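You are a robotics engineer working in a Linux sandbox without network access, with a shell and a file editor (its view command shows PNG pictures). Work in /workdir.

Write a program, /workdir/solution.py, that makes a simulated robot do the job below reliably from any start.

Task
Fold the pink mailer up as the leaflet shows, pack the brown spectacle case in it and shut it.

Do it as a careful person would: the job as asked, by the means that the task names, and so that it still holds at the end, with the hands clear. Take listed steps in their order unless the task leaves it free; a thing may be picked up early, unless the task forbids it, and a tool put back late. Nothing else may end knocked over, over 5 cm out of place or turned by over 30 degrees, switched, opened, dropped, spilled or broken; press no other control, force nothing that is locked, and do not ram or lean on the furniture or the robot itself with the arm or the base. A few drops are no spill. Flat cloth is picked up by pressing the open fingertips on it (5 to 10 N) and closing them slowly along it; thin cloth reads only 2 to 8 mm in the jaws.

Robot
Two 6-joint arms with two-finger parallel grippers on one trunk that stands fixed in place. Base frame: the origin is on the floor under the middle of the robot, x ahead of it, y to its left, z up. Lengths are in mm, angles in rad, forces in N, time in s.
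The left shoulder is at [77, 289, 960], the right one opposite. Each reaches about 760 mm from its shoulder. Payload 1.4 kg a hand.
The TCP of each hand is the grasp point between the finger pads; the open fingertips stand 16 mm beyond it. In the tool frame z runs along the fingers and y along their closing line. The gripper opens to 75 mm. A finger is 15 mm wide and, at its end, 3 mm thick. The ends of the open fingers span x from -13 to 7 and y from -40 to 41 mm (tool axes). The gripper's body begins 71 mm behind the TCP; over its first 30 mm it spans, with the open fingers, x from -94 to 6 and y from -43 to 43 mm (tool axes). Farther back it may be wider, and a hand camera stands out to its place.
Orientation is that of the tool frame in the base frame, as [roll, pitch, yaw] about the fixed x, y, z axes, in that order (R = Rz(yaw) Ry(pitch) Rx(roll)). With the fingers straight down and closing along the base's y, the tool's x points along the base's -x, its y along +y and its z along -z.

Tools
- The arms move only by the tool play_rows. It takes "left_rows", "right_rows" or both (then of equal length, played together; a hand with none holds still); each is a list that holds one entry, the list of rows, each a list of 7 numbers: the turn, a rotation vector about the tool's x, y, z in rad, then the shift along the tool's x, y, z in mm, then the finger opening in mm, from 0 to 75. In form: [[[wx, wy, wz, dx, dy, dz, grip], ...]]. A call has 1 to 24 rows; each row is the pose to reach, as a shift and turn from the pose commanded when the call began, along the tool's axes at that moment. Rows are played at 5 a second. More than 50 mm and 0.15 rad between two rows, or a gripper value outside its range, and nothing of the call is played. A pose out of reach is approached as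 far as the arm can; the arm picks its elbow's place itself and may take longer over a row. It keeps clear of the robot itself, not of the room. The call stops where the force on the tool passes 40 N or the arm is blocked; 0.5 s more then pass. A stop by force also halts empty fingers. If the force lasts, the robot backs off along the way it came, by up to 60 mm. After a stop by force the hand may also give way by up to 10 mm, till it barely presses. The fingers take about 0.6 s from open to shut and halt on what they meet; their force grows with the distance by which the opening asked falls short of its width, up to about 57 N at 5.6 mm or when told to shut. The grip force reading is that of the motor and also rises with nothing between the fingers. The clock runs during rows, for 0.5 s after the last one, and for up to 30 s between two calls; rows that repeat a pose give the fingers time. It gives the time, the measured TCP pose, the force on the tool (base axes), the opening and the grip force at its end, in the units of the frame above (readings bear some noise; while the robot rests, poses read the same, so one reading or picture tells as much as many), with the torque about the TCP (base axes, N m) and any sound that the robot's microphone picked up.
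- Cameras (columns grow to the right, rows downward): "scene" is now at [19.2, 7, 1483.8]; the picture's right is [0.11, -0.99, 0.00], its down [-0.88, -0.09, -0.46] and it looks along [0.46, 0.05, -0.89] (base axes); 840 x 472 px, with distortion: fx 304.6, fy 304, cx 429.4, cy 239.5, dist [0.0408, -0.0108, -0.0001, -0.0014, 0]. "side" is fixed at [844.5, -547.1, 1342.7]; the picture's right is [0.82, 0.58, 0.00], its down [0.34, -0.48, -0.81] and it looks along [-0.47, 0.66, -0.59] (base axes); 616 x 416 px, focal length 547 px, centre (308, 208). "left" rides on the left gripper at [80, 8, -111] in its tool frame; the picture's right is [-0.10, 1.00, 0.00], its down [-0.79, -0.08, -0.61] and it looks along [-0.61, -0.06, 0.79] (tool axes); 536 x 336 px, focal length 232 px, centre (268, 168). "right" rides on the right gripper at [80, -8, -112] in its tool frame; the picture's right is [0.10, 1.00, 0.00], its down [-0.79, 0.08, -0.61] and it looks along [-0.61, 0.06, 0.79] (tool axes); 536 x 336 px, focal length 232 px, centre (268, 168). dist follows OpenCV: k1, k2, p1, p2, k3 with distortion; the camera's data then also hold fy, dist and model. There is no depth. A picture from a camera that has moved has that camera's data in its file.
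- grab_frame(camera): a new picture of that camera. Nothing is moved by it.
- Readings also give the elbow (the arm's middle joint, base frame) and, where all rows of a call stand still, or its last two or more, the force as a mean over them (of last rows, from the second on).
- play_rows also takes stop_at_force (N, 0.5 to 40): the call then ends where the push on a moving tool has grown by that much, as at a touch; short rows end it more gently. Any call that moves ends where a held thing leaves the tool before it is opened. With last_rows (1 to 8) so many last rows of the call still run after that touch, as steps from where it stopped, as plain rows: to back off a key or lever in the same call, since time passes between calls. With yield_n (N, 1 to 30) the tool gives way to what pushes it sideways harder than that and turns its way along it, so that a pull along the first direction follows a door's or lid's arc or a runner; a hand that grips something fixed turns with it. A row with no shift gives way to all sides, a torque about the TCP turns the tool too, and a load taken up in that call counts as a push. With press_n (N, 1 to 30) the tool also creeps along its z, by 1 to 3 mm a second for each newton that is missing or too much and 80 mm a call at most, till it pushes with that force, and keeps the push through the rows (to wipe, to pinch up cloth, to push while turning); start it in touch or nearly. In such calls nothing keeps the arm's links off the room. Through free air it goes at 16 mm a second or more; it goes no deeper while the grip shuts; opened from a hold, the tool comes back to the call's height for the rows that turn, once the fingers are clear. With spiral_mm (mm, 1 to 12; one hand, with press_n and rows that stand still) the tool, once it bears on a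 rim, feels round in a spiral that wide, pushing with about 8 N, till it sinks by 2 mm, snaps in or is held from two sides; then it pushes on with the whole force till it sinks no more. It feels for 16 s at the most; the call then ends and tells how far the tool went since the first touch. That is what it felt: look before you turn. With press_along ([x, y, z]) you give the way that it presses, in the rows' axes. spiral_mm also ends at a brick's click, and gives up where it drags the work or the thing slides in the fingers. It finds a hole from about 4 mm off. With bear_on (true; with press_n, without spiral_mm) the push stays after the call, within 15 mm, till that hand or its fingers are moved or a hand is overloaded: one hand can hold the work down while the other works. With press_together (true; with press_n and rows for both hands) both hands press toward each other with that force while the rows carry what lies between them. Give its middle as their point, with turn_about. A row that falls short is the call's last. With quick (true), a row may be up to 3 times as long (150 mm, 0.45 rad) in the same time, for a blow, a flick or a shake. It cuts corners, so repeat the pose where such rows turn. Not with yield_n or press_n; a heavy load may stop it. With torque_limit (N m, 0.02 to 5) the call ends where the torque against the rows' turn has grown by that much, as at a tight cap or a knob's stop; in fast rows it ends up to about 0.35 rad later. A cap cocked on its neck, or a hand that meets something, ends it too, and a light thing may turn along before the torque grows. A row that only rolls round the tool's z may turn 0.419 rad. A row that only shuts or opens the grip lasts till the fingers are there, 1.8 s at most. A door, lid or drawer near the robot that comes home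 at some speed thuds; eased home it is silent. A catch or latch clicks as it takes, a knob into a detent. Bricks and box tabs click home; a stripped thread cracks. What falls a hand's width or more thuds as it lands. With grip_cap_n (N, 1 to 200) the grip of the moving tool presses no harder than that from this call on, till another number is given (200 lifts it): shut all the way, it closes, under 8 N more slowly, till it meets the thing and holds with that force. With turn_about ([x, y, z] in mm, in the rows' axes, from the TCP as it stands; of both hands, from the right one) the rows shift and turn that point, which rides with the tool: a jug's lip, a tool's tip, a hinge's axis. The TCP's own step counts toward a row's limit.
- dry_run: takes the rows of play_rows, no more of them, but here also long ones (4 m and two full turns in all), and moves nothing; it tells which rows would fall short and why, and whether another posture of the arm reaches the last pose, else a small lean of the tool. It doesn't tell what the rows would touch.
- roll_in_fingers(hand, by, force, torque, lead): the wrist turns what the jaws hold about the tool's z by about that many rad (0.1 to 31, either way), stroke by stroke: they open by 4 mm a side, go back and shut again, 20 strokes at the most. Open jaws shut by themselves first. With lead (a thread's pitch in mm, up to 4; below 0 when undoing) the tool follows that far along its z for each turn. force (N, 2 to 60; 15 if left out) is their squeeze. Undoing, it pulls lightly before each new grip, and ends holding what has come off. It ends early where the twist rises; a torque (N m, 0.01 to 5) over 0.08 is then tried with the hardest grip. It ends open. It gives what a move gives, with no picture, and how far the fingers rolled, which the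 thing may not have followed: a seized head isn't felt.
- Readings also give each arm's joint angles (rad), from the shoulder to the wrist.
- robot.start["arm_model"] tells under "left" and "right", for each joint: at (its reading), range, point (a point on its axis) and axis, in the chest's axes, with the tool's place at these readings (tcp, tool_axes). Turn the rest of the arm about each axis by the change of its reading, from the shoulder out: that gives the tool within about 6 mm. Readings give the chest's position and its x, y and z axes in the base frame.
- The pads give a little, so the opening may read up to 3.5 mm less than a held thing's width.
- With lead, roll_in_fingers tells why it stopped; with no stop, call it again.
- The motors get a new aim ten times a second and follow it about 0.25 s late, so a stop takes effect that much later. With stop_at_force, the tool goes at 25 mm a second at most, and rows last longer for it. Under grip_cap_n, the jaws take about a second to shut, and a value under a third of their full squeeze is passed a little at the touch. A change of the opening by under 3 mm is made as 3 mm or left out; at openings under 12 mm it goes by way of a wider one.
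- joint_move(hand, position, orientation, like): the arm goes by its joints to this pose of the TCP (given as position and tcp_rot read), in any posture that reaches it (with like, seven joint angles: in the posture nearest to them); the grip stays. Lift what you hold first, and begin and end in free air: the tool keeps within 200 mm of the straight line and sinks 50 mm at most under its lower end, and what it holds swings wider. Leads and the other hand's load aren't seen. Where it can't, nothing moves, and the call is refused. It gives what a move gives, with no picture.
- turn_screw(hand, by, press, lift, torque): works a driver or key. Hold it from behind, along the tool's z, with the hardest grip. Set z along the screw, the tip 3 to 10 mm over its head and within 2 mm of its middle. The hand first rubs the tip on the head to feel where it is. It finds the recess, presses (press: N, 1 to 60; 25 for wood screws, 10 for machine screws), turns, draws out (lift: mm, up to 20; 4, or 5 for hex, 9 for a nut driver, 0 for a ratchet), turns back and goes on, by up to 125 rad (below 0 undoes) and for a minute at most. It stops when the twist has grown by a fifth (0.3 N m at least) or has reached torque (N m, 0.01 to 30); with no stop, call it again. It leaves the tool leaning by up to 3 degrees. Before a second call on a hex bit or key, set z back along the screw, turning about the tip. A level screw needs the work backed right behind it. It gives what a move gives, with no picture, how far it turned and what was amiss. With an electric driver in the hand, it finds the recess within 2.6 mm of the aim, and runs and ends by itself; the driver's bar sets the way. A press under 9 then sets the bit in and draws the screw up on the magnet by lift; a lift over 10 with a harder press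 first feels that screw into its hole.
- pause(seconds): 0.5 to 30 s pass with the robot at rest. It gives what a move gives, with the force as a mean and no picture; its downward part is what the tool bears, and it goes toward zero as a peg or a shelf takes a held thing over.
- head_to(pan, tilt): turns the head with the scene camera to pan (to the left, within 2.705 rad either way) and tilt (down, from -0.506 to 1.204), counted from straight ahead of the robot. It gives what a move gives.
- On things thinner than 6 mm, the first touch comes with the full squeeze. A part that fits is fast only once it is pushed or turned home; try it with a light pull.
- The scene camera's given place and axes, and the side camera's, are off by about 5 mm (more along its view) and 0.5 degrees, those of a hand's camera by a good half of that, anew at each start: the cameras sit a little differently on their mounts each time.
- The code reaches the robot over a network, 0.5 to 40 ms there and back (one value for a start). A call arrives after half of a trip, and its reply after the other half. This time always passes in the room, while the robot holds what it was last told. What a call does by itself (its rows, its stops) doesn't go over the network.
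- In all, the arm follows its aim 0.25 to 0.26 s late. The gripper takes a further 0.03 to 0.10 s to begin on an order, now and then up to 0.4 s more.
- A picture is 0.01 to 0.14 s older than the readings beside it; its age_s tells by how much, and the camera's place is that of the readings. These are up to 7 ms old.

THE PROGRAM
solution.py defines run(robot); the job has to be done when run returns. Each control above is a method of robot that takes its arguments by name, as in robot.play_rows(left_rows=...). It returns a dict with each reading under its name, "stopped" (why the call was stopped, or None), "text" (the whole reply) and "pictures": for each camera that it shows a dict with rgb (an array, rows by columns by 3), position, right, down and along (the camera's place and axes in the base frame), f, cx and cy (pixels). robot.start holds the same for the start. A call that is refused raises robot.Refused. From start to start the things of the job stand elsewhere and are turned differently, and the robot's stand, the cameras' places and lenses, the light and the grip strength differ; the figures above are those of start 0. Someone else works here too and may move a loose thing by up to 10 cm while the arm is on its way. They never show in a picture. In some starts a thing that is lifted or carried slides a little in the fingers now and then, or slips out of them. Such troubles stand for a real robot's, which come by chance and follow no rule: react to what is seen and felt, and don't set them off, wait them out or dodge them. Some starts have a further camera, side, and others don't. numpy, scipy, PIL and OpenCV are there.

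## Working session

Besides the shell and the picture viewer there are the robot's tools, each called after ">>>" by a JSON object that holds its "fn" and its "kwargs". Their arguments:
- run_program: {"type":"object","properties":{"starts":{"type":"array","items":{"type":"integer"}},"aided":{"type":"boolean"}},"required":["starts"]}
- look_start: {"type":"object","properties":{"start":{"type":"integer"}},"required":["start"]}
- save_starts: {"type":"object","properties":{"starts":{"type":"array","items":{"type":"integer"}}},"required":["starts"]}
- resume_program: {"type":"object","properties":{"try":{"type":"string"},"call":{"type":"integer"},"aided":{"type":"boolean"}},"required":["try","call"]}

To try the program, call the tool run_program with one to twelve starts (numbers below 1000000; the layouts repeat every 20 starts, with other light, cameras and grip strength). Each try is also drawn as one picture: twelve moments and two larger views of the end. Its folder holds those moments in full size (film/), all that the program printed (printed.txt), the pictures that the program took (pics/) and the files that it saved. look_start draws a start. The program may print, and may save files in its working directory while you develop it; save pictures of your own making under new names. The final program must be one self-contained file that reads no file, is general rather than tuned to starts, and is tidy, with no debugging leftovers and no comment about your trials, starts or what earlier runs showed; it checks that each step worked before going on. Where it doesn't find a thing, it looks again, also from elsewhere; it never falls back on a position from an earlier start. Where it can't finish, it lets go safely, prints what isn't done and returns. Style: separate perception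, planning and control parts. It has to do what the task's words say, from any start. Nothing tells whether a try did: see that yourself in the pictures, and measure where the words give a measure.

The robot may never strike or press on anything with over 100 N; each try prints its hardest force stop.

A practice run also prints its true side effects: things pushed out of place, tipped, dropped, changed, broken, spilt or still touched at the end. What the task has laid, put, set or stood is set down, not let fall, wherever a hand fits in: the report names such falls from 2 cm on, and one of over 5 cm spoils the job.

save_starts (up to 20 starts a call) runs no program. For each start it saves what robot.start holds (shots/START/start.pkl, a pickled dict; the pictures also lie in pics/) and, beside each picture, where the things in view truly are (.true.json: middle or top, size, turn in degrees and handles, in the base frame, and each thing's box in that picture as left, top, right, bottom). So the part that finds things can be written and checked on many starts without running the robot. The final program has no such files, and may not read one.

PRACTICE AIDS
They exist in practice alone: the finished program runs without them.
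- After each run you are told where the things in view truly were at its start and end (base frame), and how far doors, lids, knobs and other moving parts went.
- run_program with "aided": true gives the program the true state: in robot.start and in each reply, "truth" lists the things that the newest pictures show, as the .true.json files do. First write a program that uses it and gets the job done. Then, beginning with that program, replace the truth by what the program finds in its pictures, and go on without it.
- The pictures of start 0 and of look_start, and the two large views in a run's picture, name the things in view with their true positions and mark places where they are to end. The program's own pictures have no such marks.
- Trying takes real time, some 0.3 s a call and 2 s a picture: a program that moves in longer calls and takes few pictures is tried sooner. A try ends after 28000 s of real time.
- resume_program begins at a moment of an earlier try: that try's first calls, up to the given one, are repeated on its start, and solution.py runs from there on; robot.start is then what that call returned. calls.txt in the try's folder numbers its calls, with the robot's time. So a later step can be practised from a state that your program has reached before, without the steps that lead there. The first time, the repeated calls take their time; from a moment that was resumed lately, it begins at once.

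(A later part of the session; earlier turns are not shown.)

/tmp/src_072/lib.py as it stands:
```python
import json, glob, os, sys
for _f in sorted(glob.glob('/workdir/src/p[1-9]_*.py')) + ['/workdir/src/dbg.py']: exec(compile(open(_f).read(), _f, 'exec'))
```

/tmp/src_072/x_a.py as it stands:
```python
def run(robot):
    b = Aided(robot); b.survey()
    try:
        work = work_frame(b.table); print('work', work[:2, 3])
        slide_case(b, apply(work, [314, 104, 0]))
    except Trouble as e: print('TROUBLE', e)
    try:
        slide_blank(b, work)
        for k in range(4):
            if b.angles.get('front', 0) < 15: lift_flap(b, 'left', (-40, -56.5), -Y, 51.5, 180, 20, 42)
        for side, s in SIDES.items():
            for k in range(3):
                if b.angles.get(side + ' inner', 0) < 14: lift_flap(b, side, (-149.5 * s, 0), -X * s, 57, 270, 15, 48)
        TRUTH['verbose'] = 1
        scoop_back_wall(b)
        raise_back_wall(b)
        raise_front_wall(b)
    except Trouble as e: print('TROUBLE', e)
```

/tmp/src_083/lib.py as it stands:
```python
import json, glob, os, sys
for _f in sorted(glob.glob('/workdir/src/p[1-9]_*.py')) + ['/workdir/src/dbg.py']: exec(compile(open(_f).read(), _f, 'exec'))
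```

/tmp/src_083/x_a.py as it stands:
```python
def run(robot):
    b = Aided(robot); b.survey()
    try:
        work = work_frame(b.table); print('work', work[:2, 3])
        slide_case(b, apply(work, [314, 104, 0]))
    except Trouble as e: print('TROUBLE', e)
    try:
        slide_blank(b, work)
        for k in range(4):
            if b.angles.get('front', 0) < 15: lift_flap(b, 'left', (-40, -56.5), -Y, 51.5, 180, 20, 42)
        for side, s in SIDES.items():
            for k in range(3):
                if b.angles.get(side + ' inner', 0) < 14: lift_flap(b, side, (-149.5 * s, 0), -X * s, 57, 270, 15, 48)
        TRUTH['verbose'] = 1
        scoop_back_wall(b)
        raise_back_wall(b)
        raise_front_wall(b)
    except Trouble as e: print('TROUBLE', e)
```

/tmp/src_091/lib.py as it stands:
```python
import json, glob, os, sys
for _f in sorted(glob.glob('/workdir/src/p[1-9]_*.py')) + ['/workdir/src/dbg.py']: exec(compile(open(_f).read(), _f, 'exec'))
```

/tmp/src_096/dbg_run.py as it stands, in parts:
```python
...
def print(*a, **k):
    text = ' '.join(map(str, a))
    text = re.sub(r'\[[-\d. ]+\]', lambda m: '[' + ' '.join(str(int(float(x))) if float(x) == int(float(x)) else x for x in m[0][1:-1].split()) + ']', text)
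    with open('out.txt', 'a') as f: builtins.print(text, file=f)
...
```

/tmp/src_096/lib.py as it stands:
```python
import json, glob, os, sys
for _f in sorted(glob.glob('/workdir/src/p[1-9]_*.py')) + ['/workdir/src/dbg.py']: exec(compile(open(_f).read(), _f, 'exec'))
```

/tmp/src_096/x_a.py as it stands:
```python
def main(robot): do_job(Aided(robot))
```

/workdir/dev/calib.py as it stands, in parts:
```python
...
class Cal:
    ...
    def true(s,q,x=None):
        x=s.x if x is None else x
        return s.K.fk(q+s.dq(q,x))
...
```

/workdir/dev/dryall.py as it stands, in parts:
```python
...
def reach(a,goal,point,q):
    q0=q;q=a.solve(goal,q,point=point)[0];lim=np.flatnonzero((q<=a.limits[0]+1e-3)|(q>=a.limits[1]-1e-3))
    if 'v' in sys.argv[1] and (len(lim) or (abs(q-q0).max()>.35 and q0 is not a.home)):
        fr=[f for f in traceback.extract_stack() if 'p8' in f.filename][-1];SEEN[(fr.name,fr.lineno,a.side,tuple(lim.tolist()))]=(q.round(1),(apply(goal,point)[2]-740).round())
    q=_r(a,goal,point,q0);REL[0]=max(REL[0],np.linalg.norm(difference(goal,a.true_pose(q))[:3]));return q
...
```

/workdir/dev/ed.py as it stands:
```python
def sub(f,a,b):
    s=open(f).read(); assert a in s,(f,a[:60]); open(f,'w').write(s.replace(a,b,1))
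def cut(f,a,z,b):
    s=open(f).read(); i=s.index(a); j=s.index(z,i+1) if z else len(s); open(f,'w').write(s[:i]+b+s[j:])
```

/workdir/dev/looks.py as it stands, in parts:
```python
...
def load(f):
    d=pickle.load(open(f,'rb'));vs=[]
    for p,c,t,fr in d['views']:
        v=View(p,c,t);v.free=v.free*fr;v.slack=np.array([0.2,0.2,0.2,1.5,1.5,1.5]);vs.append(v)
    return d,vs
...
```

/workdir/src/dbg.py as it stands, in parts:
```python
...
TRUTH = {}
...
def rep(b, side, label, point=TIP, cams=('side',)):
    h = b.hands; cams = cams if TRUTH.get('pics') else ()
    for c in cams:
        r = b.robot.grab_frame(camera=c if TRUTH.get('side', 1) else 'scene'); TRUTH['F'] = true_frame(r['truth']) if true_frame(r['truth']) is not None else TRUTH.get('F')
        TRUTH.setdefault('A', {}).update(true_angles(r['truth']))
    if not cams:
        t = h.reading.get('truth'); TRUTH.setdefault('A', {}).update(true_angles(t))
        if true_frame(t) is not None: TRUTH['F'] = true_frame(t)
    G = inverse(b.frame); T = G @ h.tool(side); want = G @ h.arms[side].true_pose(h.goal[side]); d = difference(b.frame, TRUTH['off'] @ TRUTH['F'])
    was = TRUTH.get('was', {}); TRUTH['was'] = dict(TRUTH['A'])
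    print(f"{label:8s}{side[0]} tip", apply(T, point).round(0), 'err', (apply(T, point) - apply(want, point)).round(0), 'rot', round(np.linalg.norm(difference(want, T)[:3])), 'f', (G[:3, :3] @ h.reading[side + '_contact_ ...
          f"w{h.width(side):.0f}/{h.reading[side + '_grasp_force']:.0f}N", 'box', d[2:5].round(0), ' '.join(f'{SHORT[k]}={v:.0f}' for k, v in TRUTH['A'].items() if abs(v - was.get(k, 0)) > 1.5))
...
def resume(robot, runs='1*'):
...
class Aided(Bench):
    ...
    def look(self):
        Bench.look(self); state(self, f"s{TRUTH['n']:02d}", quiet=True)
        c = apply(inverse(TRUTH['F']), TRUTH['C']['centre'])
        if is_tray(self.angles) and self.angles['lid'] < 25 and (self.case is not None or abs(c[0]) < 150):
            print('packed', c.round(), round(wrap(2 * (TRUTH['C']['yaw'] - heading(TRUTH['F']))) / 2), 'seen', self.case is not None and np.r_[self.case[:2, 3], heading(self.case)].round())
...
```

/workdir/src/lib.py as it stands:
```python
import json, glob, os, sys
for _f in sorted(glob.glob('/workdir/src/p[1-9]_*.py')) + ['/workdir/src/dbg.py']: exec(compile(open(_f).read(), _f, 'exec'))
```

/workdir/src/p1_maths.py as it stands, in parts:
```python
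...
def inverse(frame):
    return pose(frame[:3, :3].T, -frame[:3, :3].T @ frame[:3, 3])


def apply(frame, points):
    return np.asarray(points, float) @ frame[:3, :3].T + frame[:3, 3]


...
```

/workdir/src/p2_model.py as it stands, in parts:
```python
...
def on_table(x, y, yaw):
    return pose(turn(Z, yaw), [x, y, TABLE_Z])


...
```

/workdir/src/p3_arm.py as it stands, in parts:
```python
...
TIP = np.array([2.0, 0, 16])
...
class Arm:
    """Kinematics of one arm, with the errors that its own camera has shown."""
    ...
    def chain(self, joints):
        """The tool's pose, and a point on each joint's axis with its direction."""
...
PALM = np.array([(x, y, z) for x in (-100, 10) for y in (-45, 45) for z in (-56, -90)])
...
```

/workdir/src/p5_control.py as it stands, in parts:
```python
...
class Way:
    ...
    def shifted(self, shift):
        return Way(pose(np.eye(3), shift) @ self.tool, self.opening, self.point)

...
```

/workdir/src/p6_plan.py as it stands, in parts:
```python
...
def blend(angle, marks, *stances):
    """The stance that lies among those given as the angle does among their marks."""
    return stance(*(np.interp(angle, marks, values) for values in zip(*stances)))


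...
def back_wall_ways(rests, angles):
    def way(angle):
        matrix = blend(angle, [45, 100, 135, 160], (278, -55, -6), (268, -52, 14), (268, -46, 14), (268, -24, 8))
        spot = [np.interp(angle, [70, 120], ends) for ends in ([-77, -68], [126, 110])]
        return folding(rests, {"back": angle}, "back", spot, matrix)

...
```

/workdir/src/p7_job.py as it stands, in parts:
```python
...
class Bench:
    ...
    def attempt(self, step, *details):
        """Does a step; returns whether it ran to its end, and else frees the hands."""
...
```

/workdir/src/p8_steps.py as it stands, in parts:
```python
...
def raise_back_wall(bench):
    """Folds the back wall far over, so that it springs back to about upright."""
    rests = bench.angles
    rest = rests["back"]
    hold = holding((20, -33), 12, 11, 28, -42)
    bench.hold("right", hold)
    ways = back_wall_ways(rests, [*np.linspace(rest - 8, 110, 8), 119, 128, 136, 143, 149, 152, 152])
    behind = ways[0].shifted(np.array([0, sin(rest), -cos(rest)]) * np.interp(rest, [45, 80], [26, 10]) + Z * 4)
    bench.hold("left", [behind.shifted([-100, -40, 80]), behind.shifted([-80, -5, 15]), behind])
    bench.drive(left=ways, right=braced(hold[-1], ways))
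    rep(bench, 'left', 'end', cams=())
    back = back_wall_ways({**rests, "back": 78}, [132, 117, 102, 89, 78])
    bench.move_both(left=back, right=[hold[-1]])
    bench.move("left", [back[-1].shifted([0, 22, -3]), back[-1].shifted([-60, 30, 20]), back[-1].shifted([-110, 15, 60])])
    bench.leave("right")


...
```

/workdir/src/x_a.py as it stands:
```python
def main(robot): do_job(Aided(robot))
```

```bash
cd /workdir/src; sed -n 12,43p p2_model.py; python3 - <<'E'
exec(open('/workdir/dev/ed.py').read())
sub('dbg.py','''print(f"  {side[0]}", p.round(0), 'err\'''','''print(f"  {side[0]}", apply(inverse(TRUTH['off'] @ TRUTH['F']) @ frame, p).round(0), 'err\'''')
sub('p6_plan.py',"([-77, -68], [126, 110])","([-58, -66], [130, 110])")
sub('p8_steps.py',"behind.shifted([-100, -40, 80]), behind.shifted([-80, -5, 15]), behind]","behind.shifted([-120, -40, 80]), behind.shifted([-100, -5, 15]), behind.shifted([-50, 5, -8]), behind.shifted([0, 8, -10])]")
E
cat > x_b.py <<'E'
def main(robot):
    b = resume(robot); TRUTH['verbose']=1
    b.attempt(raise_back_wall); b.look()
E
./mk x_b.py
```

```text
def blank_panels():
    """name: (parent, a point on the crease, way out from the crease, outline), all flat."""
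    def mirrored(half):
        return half + [(-x, y) for x, y in half[::-1]]

    notch = [(10 * sin(a), -108 + 10 * cos(a)) for a in (15, 40, 65, 90)]
    tuck = [(84, 217.5), (84, 242), (82, 251), (77, 257.5), (70, 261.5), (62, 262.5)]
    ear = [(95, 58.5), (146, 59), (149, 62), (149, 90), (137, 98), (124, 104), (95, 106.5)]
    wing = [(87.5, 110.5), (100, 115), (111, 124), (124, 142), (130.5, 159), (130.5, 196),
            (87.5, 211)]
    panels = {
        "base": (None, 0 * X, 0 * X, mirrored([(98, -56.5), (98, 56.5)])),
        "front": ("base", -56.5 * Y, -Y, mirrored(notch + [(95, -108), (95, -56.5)])),
        "back": ("base", 56.5 * Y, Y, mirrored([(95, 56.5), (95, 107.5)])),
        "lid": ("back", 107.5 * Y, Y, mirrored([(87.5, 107.5), (87.5, 217.5)])),
        "tuck": ("lid", 217.5 * Y, Y, mirrored(tuck)),
    }
    for side, s in (("left", -1), ("right", 1)):
        def add(name, parent, x, outline, t=1):
            outline = [(s * a, t * b) for a, b in outline][::s * t]
            panels[f"{side} {name}"] = (parent, s * x * X, s * X, outline)

        add("outer", "base", 98, [(98, -56.5), (149.5, -56.5), (149.5, 56.5), (98, 56.5)])
        add("top", f"{side} outer", 149.5, [(149.5, -55), (156.5, -54), (156.5, 54), (149.5, 55)])
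        add("inner", f"{side} top", 156.5,
            [(156.5, -54), (206.5, -51.5), (206.5, 51.5), (156.5, 54)])
        add("front ear", "front", 95, ear, -1)
        add("back ear", "back", 95, ear)
        add("wing", "lid", 87.5, wing)
    return panels
```

>>> {"fn": "resume_program", "kwargs": {"try": "106_start26", "call": 168, "aided": true}}

```text
start 26: the program ran to its end; ended at 392 s after 30 calls; force stops 0; side effects: none; picture: runs/108_start26/film.png
truly, at the start (base frame, mm): pink mailer middle [375.0, 155.0, 741.0], turned -53.0 degrees; brown spectacle case middle [625.0, 82.0, 756.0], turned -34.0 degrees; pink mailer inside top [379.0, 157.0, 743.0], turned -53.0 degrees; pink mailer left outer wall middle [301.0, 254.0, 741.0], turned to -0.0 degrees (shut 90.0, open 0.0); pink mailer left wall top middle [283.0, 277.0, 741.0], turned to 0.0 degrees (shut 90.0, open 0.0); pink mailer left front ear middle [239.0, 202.0, 741.0], turned to -0.0 degrees (shut 90.0, open 0.0); pink mailer left back ear middle [368.0, 299.0, 741.0], turned to 0.0 degrees (shut 90.0, open 0.0); pink mailer left inner wall middle [266.0, 300.0, 741.0], turned to 0.0 degrees (shut 90.0, open 0.0); pink mailer front wall middle [310.0, 106.0, 741.0], turned to 0.0 degrees (shut 90.0, open 0.0); pink mailer back wall middle [441.0, 204.0, 741.0], turned to -0.0 degrees (shut 90.0, open 0.0); pink mailer right front ear middle [383.0, 11.0, 741.0], turned to -0.0 degrees (shut 90.0, open 0.0); pink mailer left lid wing middle [443.0, 338.0, 741.0], turned to 0.0 degrees (shut 90.0, open 0.0); pink mailer lid middle [505.0, 253.0, 741.0], turned to -0.0 degrees (shut 90.0, open 0.0); pink mailer right outer wall middle [450.0, 56.0, 741.0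], turned to -0.0 degrees (shut 90.0, open 0.0); pink mailer right wall top middle [467.0, 33.0, 741.0], turned to 0.0 degrees (shut 90.0, open 0.0); pink mailer right inner wall middle [484.0, 10.0, 741.0], turned to 0.0 degrees (shut 90.0, open 0.0)
truly, at the end (base frame, mm): pink mailer middle [446.0, 91.0, 741.0], turned -76.0 degrees; brown spectacle case middle [616.0, -182.0, 756.0], turned 10.0 degrees; pink mailer inside top [450.0, 92.0, 743.0], turned -76.0 degrees; pink mailer right lid wing middle [540.0, 6.0, 848.0], turned to 1.3 degrees (shut 90.0, open 0.0); pink mailer left lid wing middle [487.0, 210.0, 848.0], turned to 1.5 degrees (shut 90.0, open 0.0); pink mailer right inner wall middle [491.0, -83.0, 750.0], turned to 19.9 degrees (shut 90.0, open 0.0); pink mailer right front ear middle [399.0, -45.0, 749.0], turned to 0.1 degrees (shut 90.0, open 0.0); pink mailer tuck flap middle [522.0, 110.0, 923.0], turned to 0.0 degrees (shut 90.0, open 0.0); pink mailer right wall top middle [484.0, -57.0, 742.0], turned to -0.2 degrees (shut 90.0, open 0.0); pink mailer right outer wall middle [477.0, -29.0, 742.0], turned to 0.0 degrees (shut 90.0, open 0.0); pink mailer right back ear middle [538.0, -9.0, 765.0], turned to -10.5 degrees (shut 90.0, open 0.0); pink mailer left front ear middle [339.0, 187.0, 749.0], turned to 0.3 degrees (shut 90.0, open 0.0); pink mailer left inner wall middle [401.0, 264.0, 751.0], turned to 21.2 degrees (shut 90.0, open 0.0); pink mailer lid middle [513.0, 108.0, 847.0], turned to 1.4 degrees (shut 90.0, open 0.0); pink mailer left wall top middle [408.0, 239.0, 742.0], turned to 1.0 degrees (shut 90.0, open 0.0); pink mailer left outer wall middle [415.0, 211.0, 742.0], turned to 0.1 degrees (shut 90.0, open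 0.0)
truly, parts that move: pink mailer left outer wall turns from 90 (shut) to 0 (open) degrees: -0 at the start, -0 to 0.6 on the way, 0.1 at the end; pink mailer left wall top turns from 90 (shut) to 0 (open) degrees: 0 at the start, 0 to 1.1 on the way, 1 at the end; pink mailer left front ear turns from 90 (shut) to 0 (open) degrees: -0 at the start, -0 to 0.3 on the way, 0.3 at the end; pink mailer left back ear turns from 90 (shut) to 0 (open) degrees: 0 at the start, -27.9 to 0.1 on the way, -10.5 at the end; pink mailer left inner wall turns from 90 (shut) to 0 (open) degrees: 0 at the start, 0 to 21.2 on the way, 21.2 at the end; pink mailer front wall turns from 90 (shut) to 0 (open) degrees: 0 at the start, 0 to 18 on the way, 18 at the end; pink mailer back wall turns from 90 (shut) to 0 (open) degrees: -0 at the start, -0 to 147 on the way, 82.2 at the end; pink mailer right front ear turns from 90 (shut) to 0 (open) degrees: -0 at the start, -0 to 0.1 on the way, 0.1 at the end
```

```bash
cd /workdir; ./last | cut -c1-130
```

```text
/workdir/runs/108_start26
resumed /workdir/runs/106_start26/s06.pkl
  ~~ box [-5, 7, 6] call 174 raise_back_wall | bench.hold("left", [behind.shifted([-120, -40, 80]), behind.shifted([-
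  l [-85 113 40] err [-8 10 -4] F1+2 box [-6 7 6] LW=12 back=64 lid=1
  ~~ box [-3, 4, 3] call 176 raise_back_wall | bench.drive(left=ways, right=braced(hold[-1], ways))
  l [-86 88 49] err [-5 -1 -5] F0+3 box [-8 10 8] back=76 lid=2
  l [-80 72 63] err [1 -6 0] F1+1 box [-9 11 8] LW=9 back=84 lid=4
  l [-78 62 69] err [1 -4 0] F2+0 box [-9 11 8] LW=6 back=91
  l [-78 51 71] err [1 -2 1] F3-0 box [-9 11 8] LW=2 back=99
  l [-77 35 68] err [1 -5 1] F4-1 box [-9 11 8] back=112
  l [-77 24 63] err [1 -4 1] F4-2 box [-9 11 8] back=121
  l [-77 12 55] err [1 -7 -1] F5-4 box [-9 11 8] back=133
  l [-77 10 53] err [2 -2 4] F6-4 box [-9 11 8] back=135
  l [-77 7 50] err [2 2 6] F6-3 box [-9 11 8] LBE=-4 back=137 lid=5
  l [-77 5 48] err [2 6 9] F7-0 box [-9 11 8] LBE=-8 back=138 lid=4
  l [-77 3 46] err [1 8 11] F7+3 box [-9 11 8] LBE=-13 back=141 lid=0
  l [-72 5 41] err [6 13 11] F7+6 box [-9 11 8] LBE=-18 back=143 lid=-3
  l [-73 3 39] err [5 12 11] F8+10 box [-9 11 8] LBE=-23 back=145 lid=-6
  l [-73 0 37] err [5 10 9] F8+12 box [-9 11 8] LBE=-28 back=147 lid=-8
end     l tip [-61 19 37] err [5 10 9] rot 2 f [0 10 15] w0/41N box [-9 11 8] LBE=-28 back=147 lid=-8
LOOK7 call 198 t392 at 455,95,-75 moved [-9 10 8] vs [0 0 0] 0.93 front=18 back=82 LI=21 LBE=-28 RI=20 RBE=-10 cpu6 ERR LBE+18
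```

```bash
cd /workdir/src; python3 - <<'E'
exec(open('/workdir/dev/ed.py').read())
sub('p6_plan.py',"blend(angle, [45, 100, 135, 160], (278, -55, -6), (268","blend(angle, [45, 70, 100, 135, 160], (278, -67, -5), (273, -62, 6), (268")
sub('p6_plan.py',"([-58, -66], [130, 110])","([-64, -64], [130, 110])")
E
./mk x_b.py; cd ..; sed -i "s/^        out=''$/        out=''\n        if len(sys.argv)>3 and not re.search(sys.argv[3],f.__name__): continue/" dev/dryall.py; OMP_NUM_THREADS=1 python3 dev/dryall.py sv 1 raise_back
```

```text
raise_back_wall  0 0 0 0 0 0 0 0 0 0
```

>>> {"fn": "resume_program", "kwargs": {"try": "106_start26", "call": 168, "aided": true}}

```text
start 26: the program ran to its end; ended at 392 s after 30 calls; force stops 0; side effects: none; picture: runs/109_start26/film.png
truly, at the start (base frame, mm): pink mailer middle [375.0, 155.0, 741.0], turned -53.0 degrees; brown spectacle case middle [625.0, 82.0, 756.0], turned -34.0 degrees; pink mailer inside top [379.0, 157.0, 743.0], turned -53.0 degrees; pink mailer left outer wall middle [301.0, 254.0, 741.0], turned to -0.0 degrees (shut 90.0, open 0.0); pink mailer left wall top middle [283.0, 277.0, 741.0], turned to 0.0 degrees (shut 90.0, open 0.0); pink mailer left front ear middle [239.0, 202.0, 741.0], turned to -0.0 degrees (shut 90.0, open 0.0); pink mailer left back ear middle [368.0, 299.0, 741.0], turned to 0.0 degrees (shut 90.0, open 0.0); pink mailer left inner wall middle [266.0, 300.0, 741.0], turned to 0.0 degrees (shut 90.0, open 0.0); pink mailer front wall middle [310.0, 106.0, 741.0], turned to 0.0 degrees (shut 90.0, open 0.0); pink mailer back wall middle [441.0, 204.0, 741.0], turned to -0.0 degrees (shut 90.0, open 0.0); pink mailer right front ear middle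 [383.0, 11.0, 741.0], turned to -0.0 degrees (shut 90.0, open 0.0); pink mailer left lid wing middle [443.0, 338.0, 741.0], turned to 0.0 degrees (shut 90.0, open 0.0); pink mailer lid middle [505.0, 253.0, 741.0], turned to -0.0 degrees (shut 90.0, open 0.0); pink mailer right outer wall middle [450.0, 56.0, 741.0], turned to -0.0 degrees (shut 90.0, open 0.0); pink mailer right wall top middle [467.0, 33.0, 741.0], turned to 0.0 degrees (shut 90.0, open 0.0); pink mailer right inner wall middle [484.0, 10.0, 741.0], turned to 0.0 degrees (shut 90.0, open 0.0)
truly, at the end (base frame, mm): pink mailer middle [440.0, 96.0, 741.0], turned -70.0 degrees; brown spectacle case middle [616.0, -182.0, 756.0], turned 10.0 degrees; pink mailer inside top [443.0, 97.0, 743.0], turned -70.0 degrees; pink mailer right lid wing middle [544.0, 22.0, 848.0], turned to 1.4 degrees (shut 90.0, open 0.0); pink mailer left lid wing middle [472.0, 220.0, 848.0], turned to 1.5 degrees (shut 90.0, open 0.0); pink mailer right front ear middle [406.0, -44.0, 749.0], turned to 0.1 degrees (shut 90.0, open 0.0); pink mailer right inner wall middle [501.0, -73.0, 750.0], turned to 19.9 degrees (shut 90.0, open 0.0); pink mailer tuck flap middle [519.0, 124.0, 922.0], turned to 0.0 degrees (shut 90.0, open 0.0); pink mailer right wall top middle [492.0, -48.0, 742.0], turned to -0.2 degrees (shut 90.0, open 0.0); pink mailer left inner wall middle [378.0, 264.0, 751.0], turned to 21.2 degrees (shut 90.0, open 0.0); pink mailer right outer wall middle [482.0, -21.0, 742.0], turned to 0.0 degrees (shut 90.0, open 0.0); pink mailer left front ear middle [324.0, 181.0, 749.0], turned to 0.3 degrees (shut 90.0, open 0.0); pink mailer left wall top middle [387.0, 239.0, 742.0], turned to 1.0 degrees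 (shut 90.0, open 0.0); pink mailer right back ear middle [540.0, 5.0, 765.0], turned to -7.2 degrees (shut 90.0, open 0.0); pink mailer left outer wall middle [397.0, 212.0, 742.0], turned to 0.1 degrees (shut 90.0, open 0.0); pink mailer left back ear middle [459.0, 230.0, 765.0], turned to -7.2 degrees (shut 90.0, open 0.0)
truly, parts that move: pink mailer left outer wall turns from 90 (shut) to 0 (open) degrees: -0 at the start, -0 to 0.6 on the way, 0.1 at the end; pink mailer left wall top turns from 90 (shut) to 0 (open) degrees: 0 at the start, 0 to 1.1 on the way, 1 at the end; pink mailer left front ear turns from 90 (shut) to 0 (open) degrees: -0 at the start, -0 to 0.3 on the way, 0.3 at the end; pink mailer left back ear turns from 90 (shut) to 0 (open) degrees: 0 at the start, -21.8 to 0.1 on the way, -7.2 at the end; pink mailer left inner wall turns from 90 (shut) to 0 (open) degrees: 0 at the start, 0 to 21.2 on the way, 21.2 at the end; pink mailer front wall turns from 90 (shut) to 0 (open) degrees: 0 at the start, 0 to 17.9 on the way, 17.9 at the end; pink mailer back wall turns from 90 (shut) to 0 (open) degrees: -0 at the start, -0 to 144.5 on the way, 80.3 at the end; pink mailer right front ear turns from 90 (shut) to 0 (open) degrees: -0 at the start, -0 to 0.1 on the way, 0.1 at the end
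```

```bash
cd /workdir; ./last | cut -c1-130 | sed -n '3,12p;$p'
```

```text
  !! t360 ['the left forearm leant on something, up to 6 N']
  l [-71 116 37] err [-4 3 -7] F1+2 box [-1 1 2] LW=7 back=58
  ~~ box [-2, 3, 3] call 176 raise_back_wall | bench.drive(left=ways, right=braced(hold[-1], ways))
  l [-72 100 49] err [-2 -3 -4] F0+2 box [-2 2 3] back=68 lid=2
  l [-72 83 61] err [-1 -6 -1] F1+1 box [-3 3 4] back=74 lid=3
  l [-71 73 67] err [0 -4 -2] F2+0 box [-3 3 4] LW=2 back=80
  l [-70 63 70] err [0 -1 0] F3-0 box [-3 3 4] back=89
  l [-69 48 69] err [0 -4 2] F4-1 box [-3 3 4] back=101
  l [-68 35 66] err [0 -4 3] F4-2 box [-3 3 4] back=111
  l [-67 21 55] err [1 -9 -1] F5-4 box [-3 3 4] back=126
LOOK7 call 198 t392 at 448,100,-69 moved [-3 3 4] vs [0 0 0] 0.95 front=18 back=81 LI=21 LBE=-7 RI=20 RBE=-7 cpu3 ERR 
```

```bash
cd /workdir; cat > /tmp/t.py <<'E'
exec(open('/workdir/src/lib.py').read())
import pickle,json
np.set_printoptions(suppress=True,linewidth=200)
for n in range(20):
    st=pickle.load(open(f'shots/{n}/start.pkl','rb'))
    T=json.load(open(f'/workdir/shots/{n}/pics/000_scene.true.json'));T=T if isinstance(T,list) else T['things']
    t=[x for x in T if 'leaflet' in x['name']][0]; print(n,t['centre'][:2],t['yaw'],end=' | ')
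print(t, {x['name'] for x in T if 'mailer' not in x['name']})
st=pickle.load(open('shots/0/start.pkl','rb')); arm=Arm(st,'left')
F=on_table(443,101,-66);A={'back':45}
w=back_wall_ways(A,[37])[0].shifted([0,18+8,-14-10])
for way in (w.shifted([-100,-13,25]),w.shifted([-50,-3,2]),w):
    q=arm.reach(F@way.tool,TIP,arm.home); T,ax,d=arm.chain(q)
    print(np.degrees(q).round(),ax[2:].round().tolist(),d[4].round(2),apply(T,PALM)[:,2].min().round())
E
OMP_NUM_THREADS=1 python3 /tmp/t.py
```

```text
Traceback (most recent call last):
  File "/tmp/t.py", line 7, in <module>
    t=[x for x in T if 'leaflet' in x['name']][0]; print(n,t['centre'][:2],t['yaw'],end=' | ')
      ~~~~~~~~~~~~~~~~~~~~~~~~~~~~~~~~~~~~~~~~^^^
IndexError: list index out of range
```

```bash
cd /workdir/src; wc -l p*.py dbg*.py x_a.py x_b.py; cat mk mkclean; cat p9_main.py
```

```text
    92 p1_maths.py
   160 p2_model.py
   111 p3_arm.py
   505 p4_vision.py
   235 p5_control.py
   567 p6_plan.py
   179 p7_job.py
   435 p8_steps.py
   102 p9_main.py
   123 dbg.py
    10 dbg_run.py
     1 x_a.py
     3 x_b.py
  2523 total
#!/bin/sh
cd /workdir/src; cat p[1-9]_*.py dbg.py dbg_run.py "$@" > ../solution.py; python3 -m py_compile ../solution.py
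#!/usr/bin/env python3
import glob,re,py_compile
s=''.join(open(f).read() for f in sorted(glob.glob('/workdir/src/p[1-9]_*.py')))
s=re.sub(r'\n    def on_(step|reply)\(.*\n','',s)
s='\n'.join(l for l in s.split('\n') if not re.match(r"\s*(rep\(|print\('|self\.on_(step|reply))",l))
s=re.sub(r'\n+(# -----)',r'\n\n\n\1',s); s=re.sub(r'\n{4,}','\n\n\n',s).rstrip()+'\n'
assert not re.search(r'TRUTH|\brep\(|\bzs\(',s)
open('/workdir/solution.py','w').write(s); py_compile.compile('/workdir/solution.py',doraise=True); print(len(s.split('\n')),'lines')


class Task:
    """A step with its details, whether it is done, and how often it may be tried."""

    def __init__(self, done, tries, step, *details):
        self.done, self.tries, self.step, self.details = done, tries, step, details
        self.name = " ".join([*step.__name__.split("_"), *(word for word in details if isinstance(word, str))])


class Aid(Task):
    """A task that only prepares the next one, and is passed over when its tries are spent."""


def wall_tasks(bench, work):
    angles = bench.angles
    if angles["back"] < 25:
        slack = 1 if lift_of(angles, "left") < 12 else 1.8
        yield Aid(is_near(bench.frame, work, 6 * slack, 18 * slack), 8, slide_blank, work)
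        for side in SIDES:
            yield Task(lift_of(angles, side) > 13, 6, lift_side_flap, side)
    yield Task(angles["front"] > 13, 5, lift_front_wall)
    yield Task(angles["back"] > 30, 4, scoop_back_wall)
    eased = 18 * any(angles[ear] > 50 for ear in EAR_STANCES)
    yield Task(angles["back"] > 62 - eased, 4, raise_back_wall)
    yield Task(angles["front"] > 70 - eased, 4, raise_front_wall)


def side_tasks(bench, work):
    angles = bench.angles
    yield Aid(is_near(bench.frame, work, 8, 22), 2, shift_tray, work)
    for side in SIDES:
        enough = 50 if lift_of(angles, "right") > 65 else 66
        ears = [ear for ear in (f"{side} back ear", f"{side} front ear") if angles[ear] < enough]
        yield Task(not ears, 4, fold_ears, side, ears)
    for side in ("right", "left"):
        yield Task(lift_of(angles, side) > 65 and f"{side} wall creased" in bench.felt, 4, crease_side_wall, side)
        yield Aid(is_closed(angles, "right") or angles["back"] > 74 and angles["front"] > 82, 3, square_walls)
        yield Task(is_closed(angles, side), 5, close_side_wall, side)


def packing_tasks(bench):
    angles, packing = bench.angles, packing_frame(bench.table)
    yield Task(bench.case is not None, 5, pack_case)
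    yield Aid(abs(bench.case[0, 3] - 1) < (6 if angles["right wing"] < 25 else 8.5) or angles["tuck"] > 20, 2, centre_case)
    yield Aid(is_near(bench.frame, packing, 8, 22), 2, shift_tray, packing)
    yield Task(min(angles["left wing"], angles["right wing"]) > 28, 3, bend_wings)
    for side in SIDES:
        yield Task(angles[f"{side} wing"] > 80, 3, double_wing, side)
    yield Task(angles["tuck"] > 20, 3, bend_tuck)
    yield Task(False, 3, crease_lid)


def agenda(bench):
    """The tasks in the leaflet's order, as the mailer now stands."""
    angles, work = bench.angles, work_frame(bench.table)
    if not is_tray(angles):
        yield from wall_tasks(bench, work)
        yield from side_tasks(bench, work)
    if angles["lid"] < 25:
        yield from packing_tasks(bench)
    yield Task(angles["tuck"] > 50, 4, fold_tuck)
    yield Task(angles["lid"] > 68, 6, shut_lid)
    yield Task(angles["lid"] > 87 and "lid pressed" in bench.felt, 3, press_lid)


def work_through(bench):
    """Does the first task that isn't done and looks at what came of it, till none is left."""
    tries, aids = Counter(), Counter()
    while True:
        task = next((task for task in agenda(bench) if not task.done and aids[task.name] < task.tries), None)
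        if task is None:
            return
        if isinstance(task, Aid):
            aids[task.name] += 1
        else:
            tries[task.name] += 1
            aids.clear()
        if tries[task.name] > task.tries:
            raise Trouble(f"the step '{task.name}' doesn't succeed")
        print('>>', task.name, tries[task.name] + aids[task.name])
        bench.attempt(task.step, *task.details)
        bench.look()


def do_job(bench):
    bench.survey()
    park_case(bench, apply(work_frame(bench.table), PARKING))
    bench.overlook()
    bench.look()
    work_through(bench)
    bench.rest(*SIDES)


def run(robot):
    bench = Bench(robot)
    try:
        do_job(bench)
        print("The case is packed and the mailer is shut.")
    except (Trouble, robot.Refused) as trouble:
        bench.hands.back_off()
        print(f"The job isn't done: {trouble}.")
```

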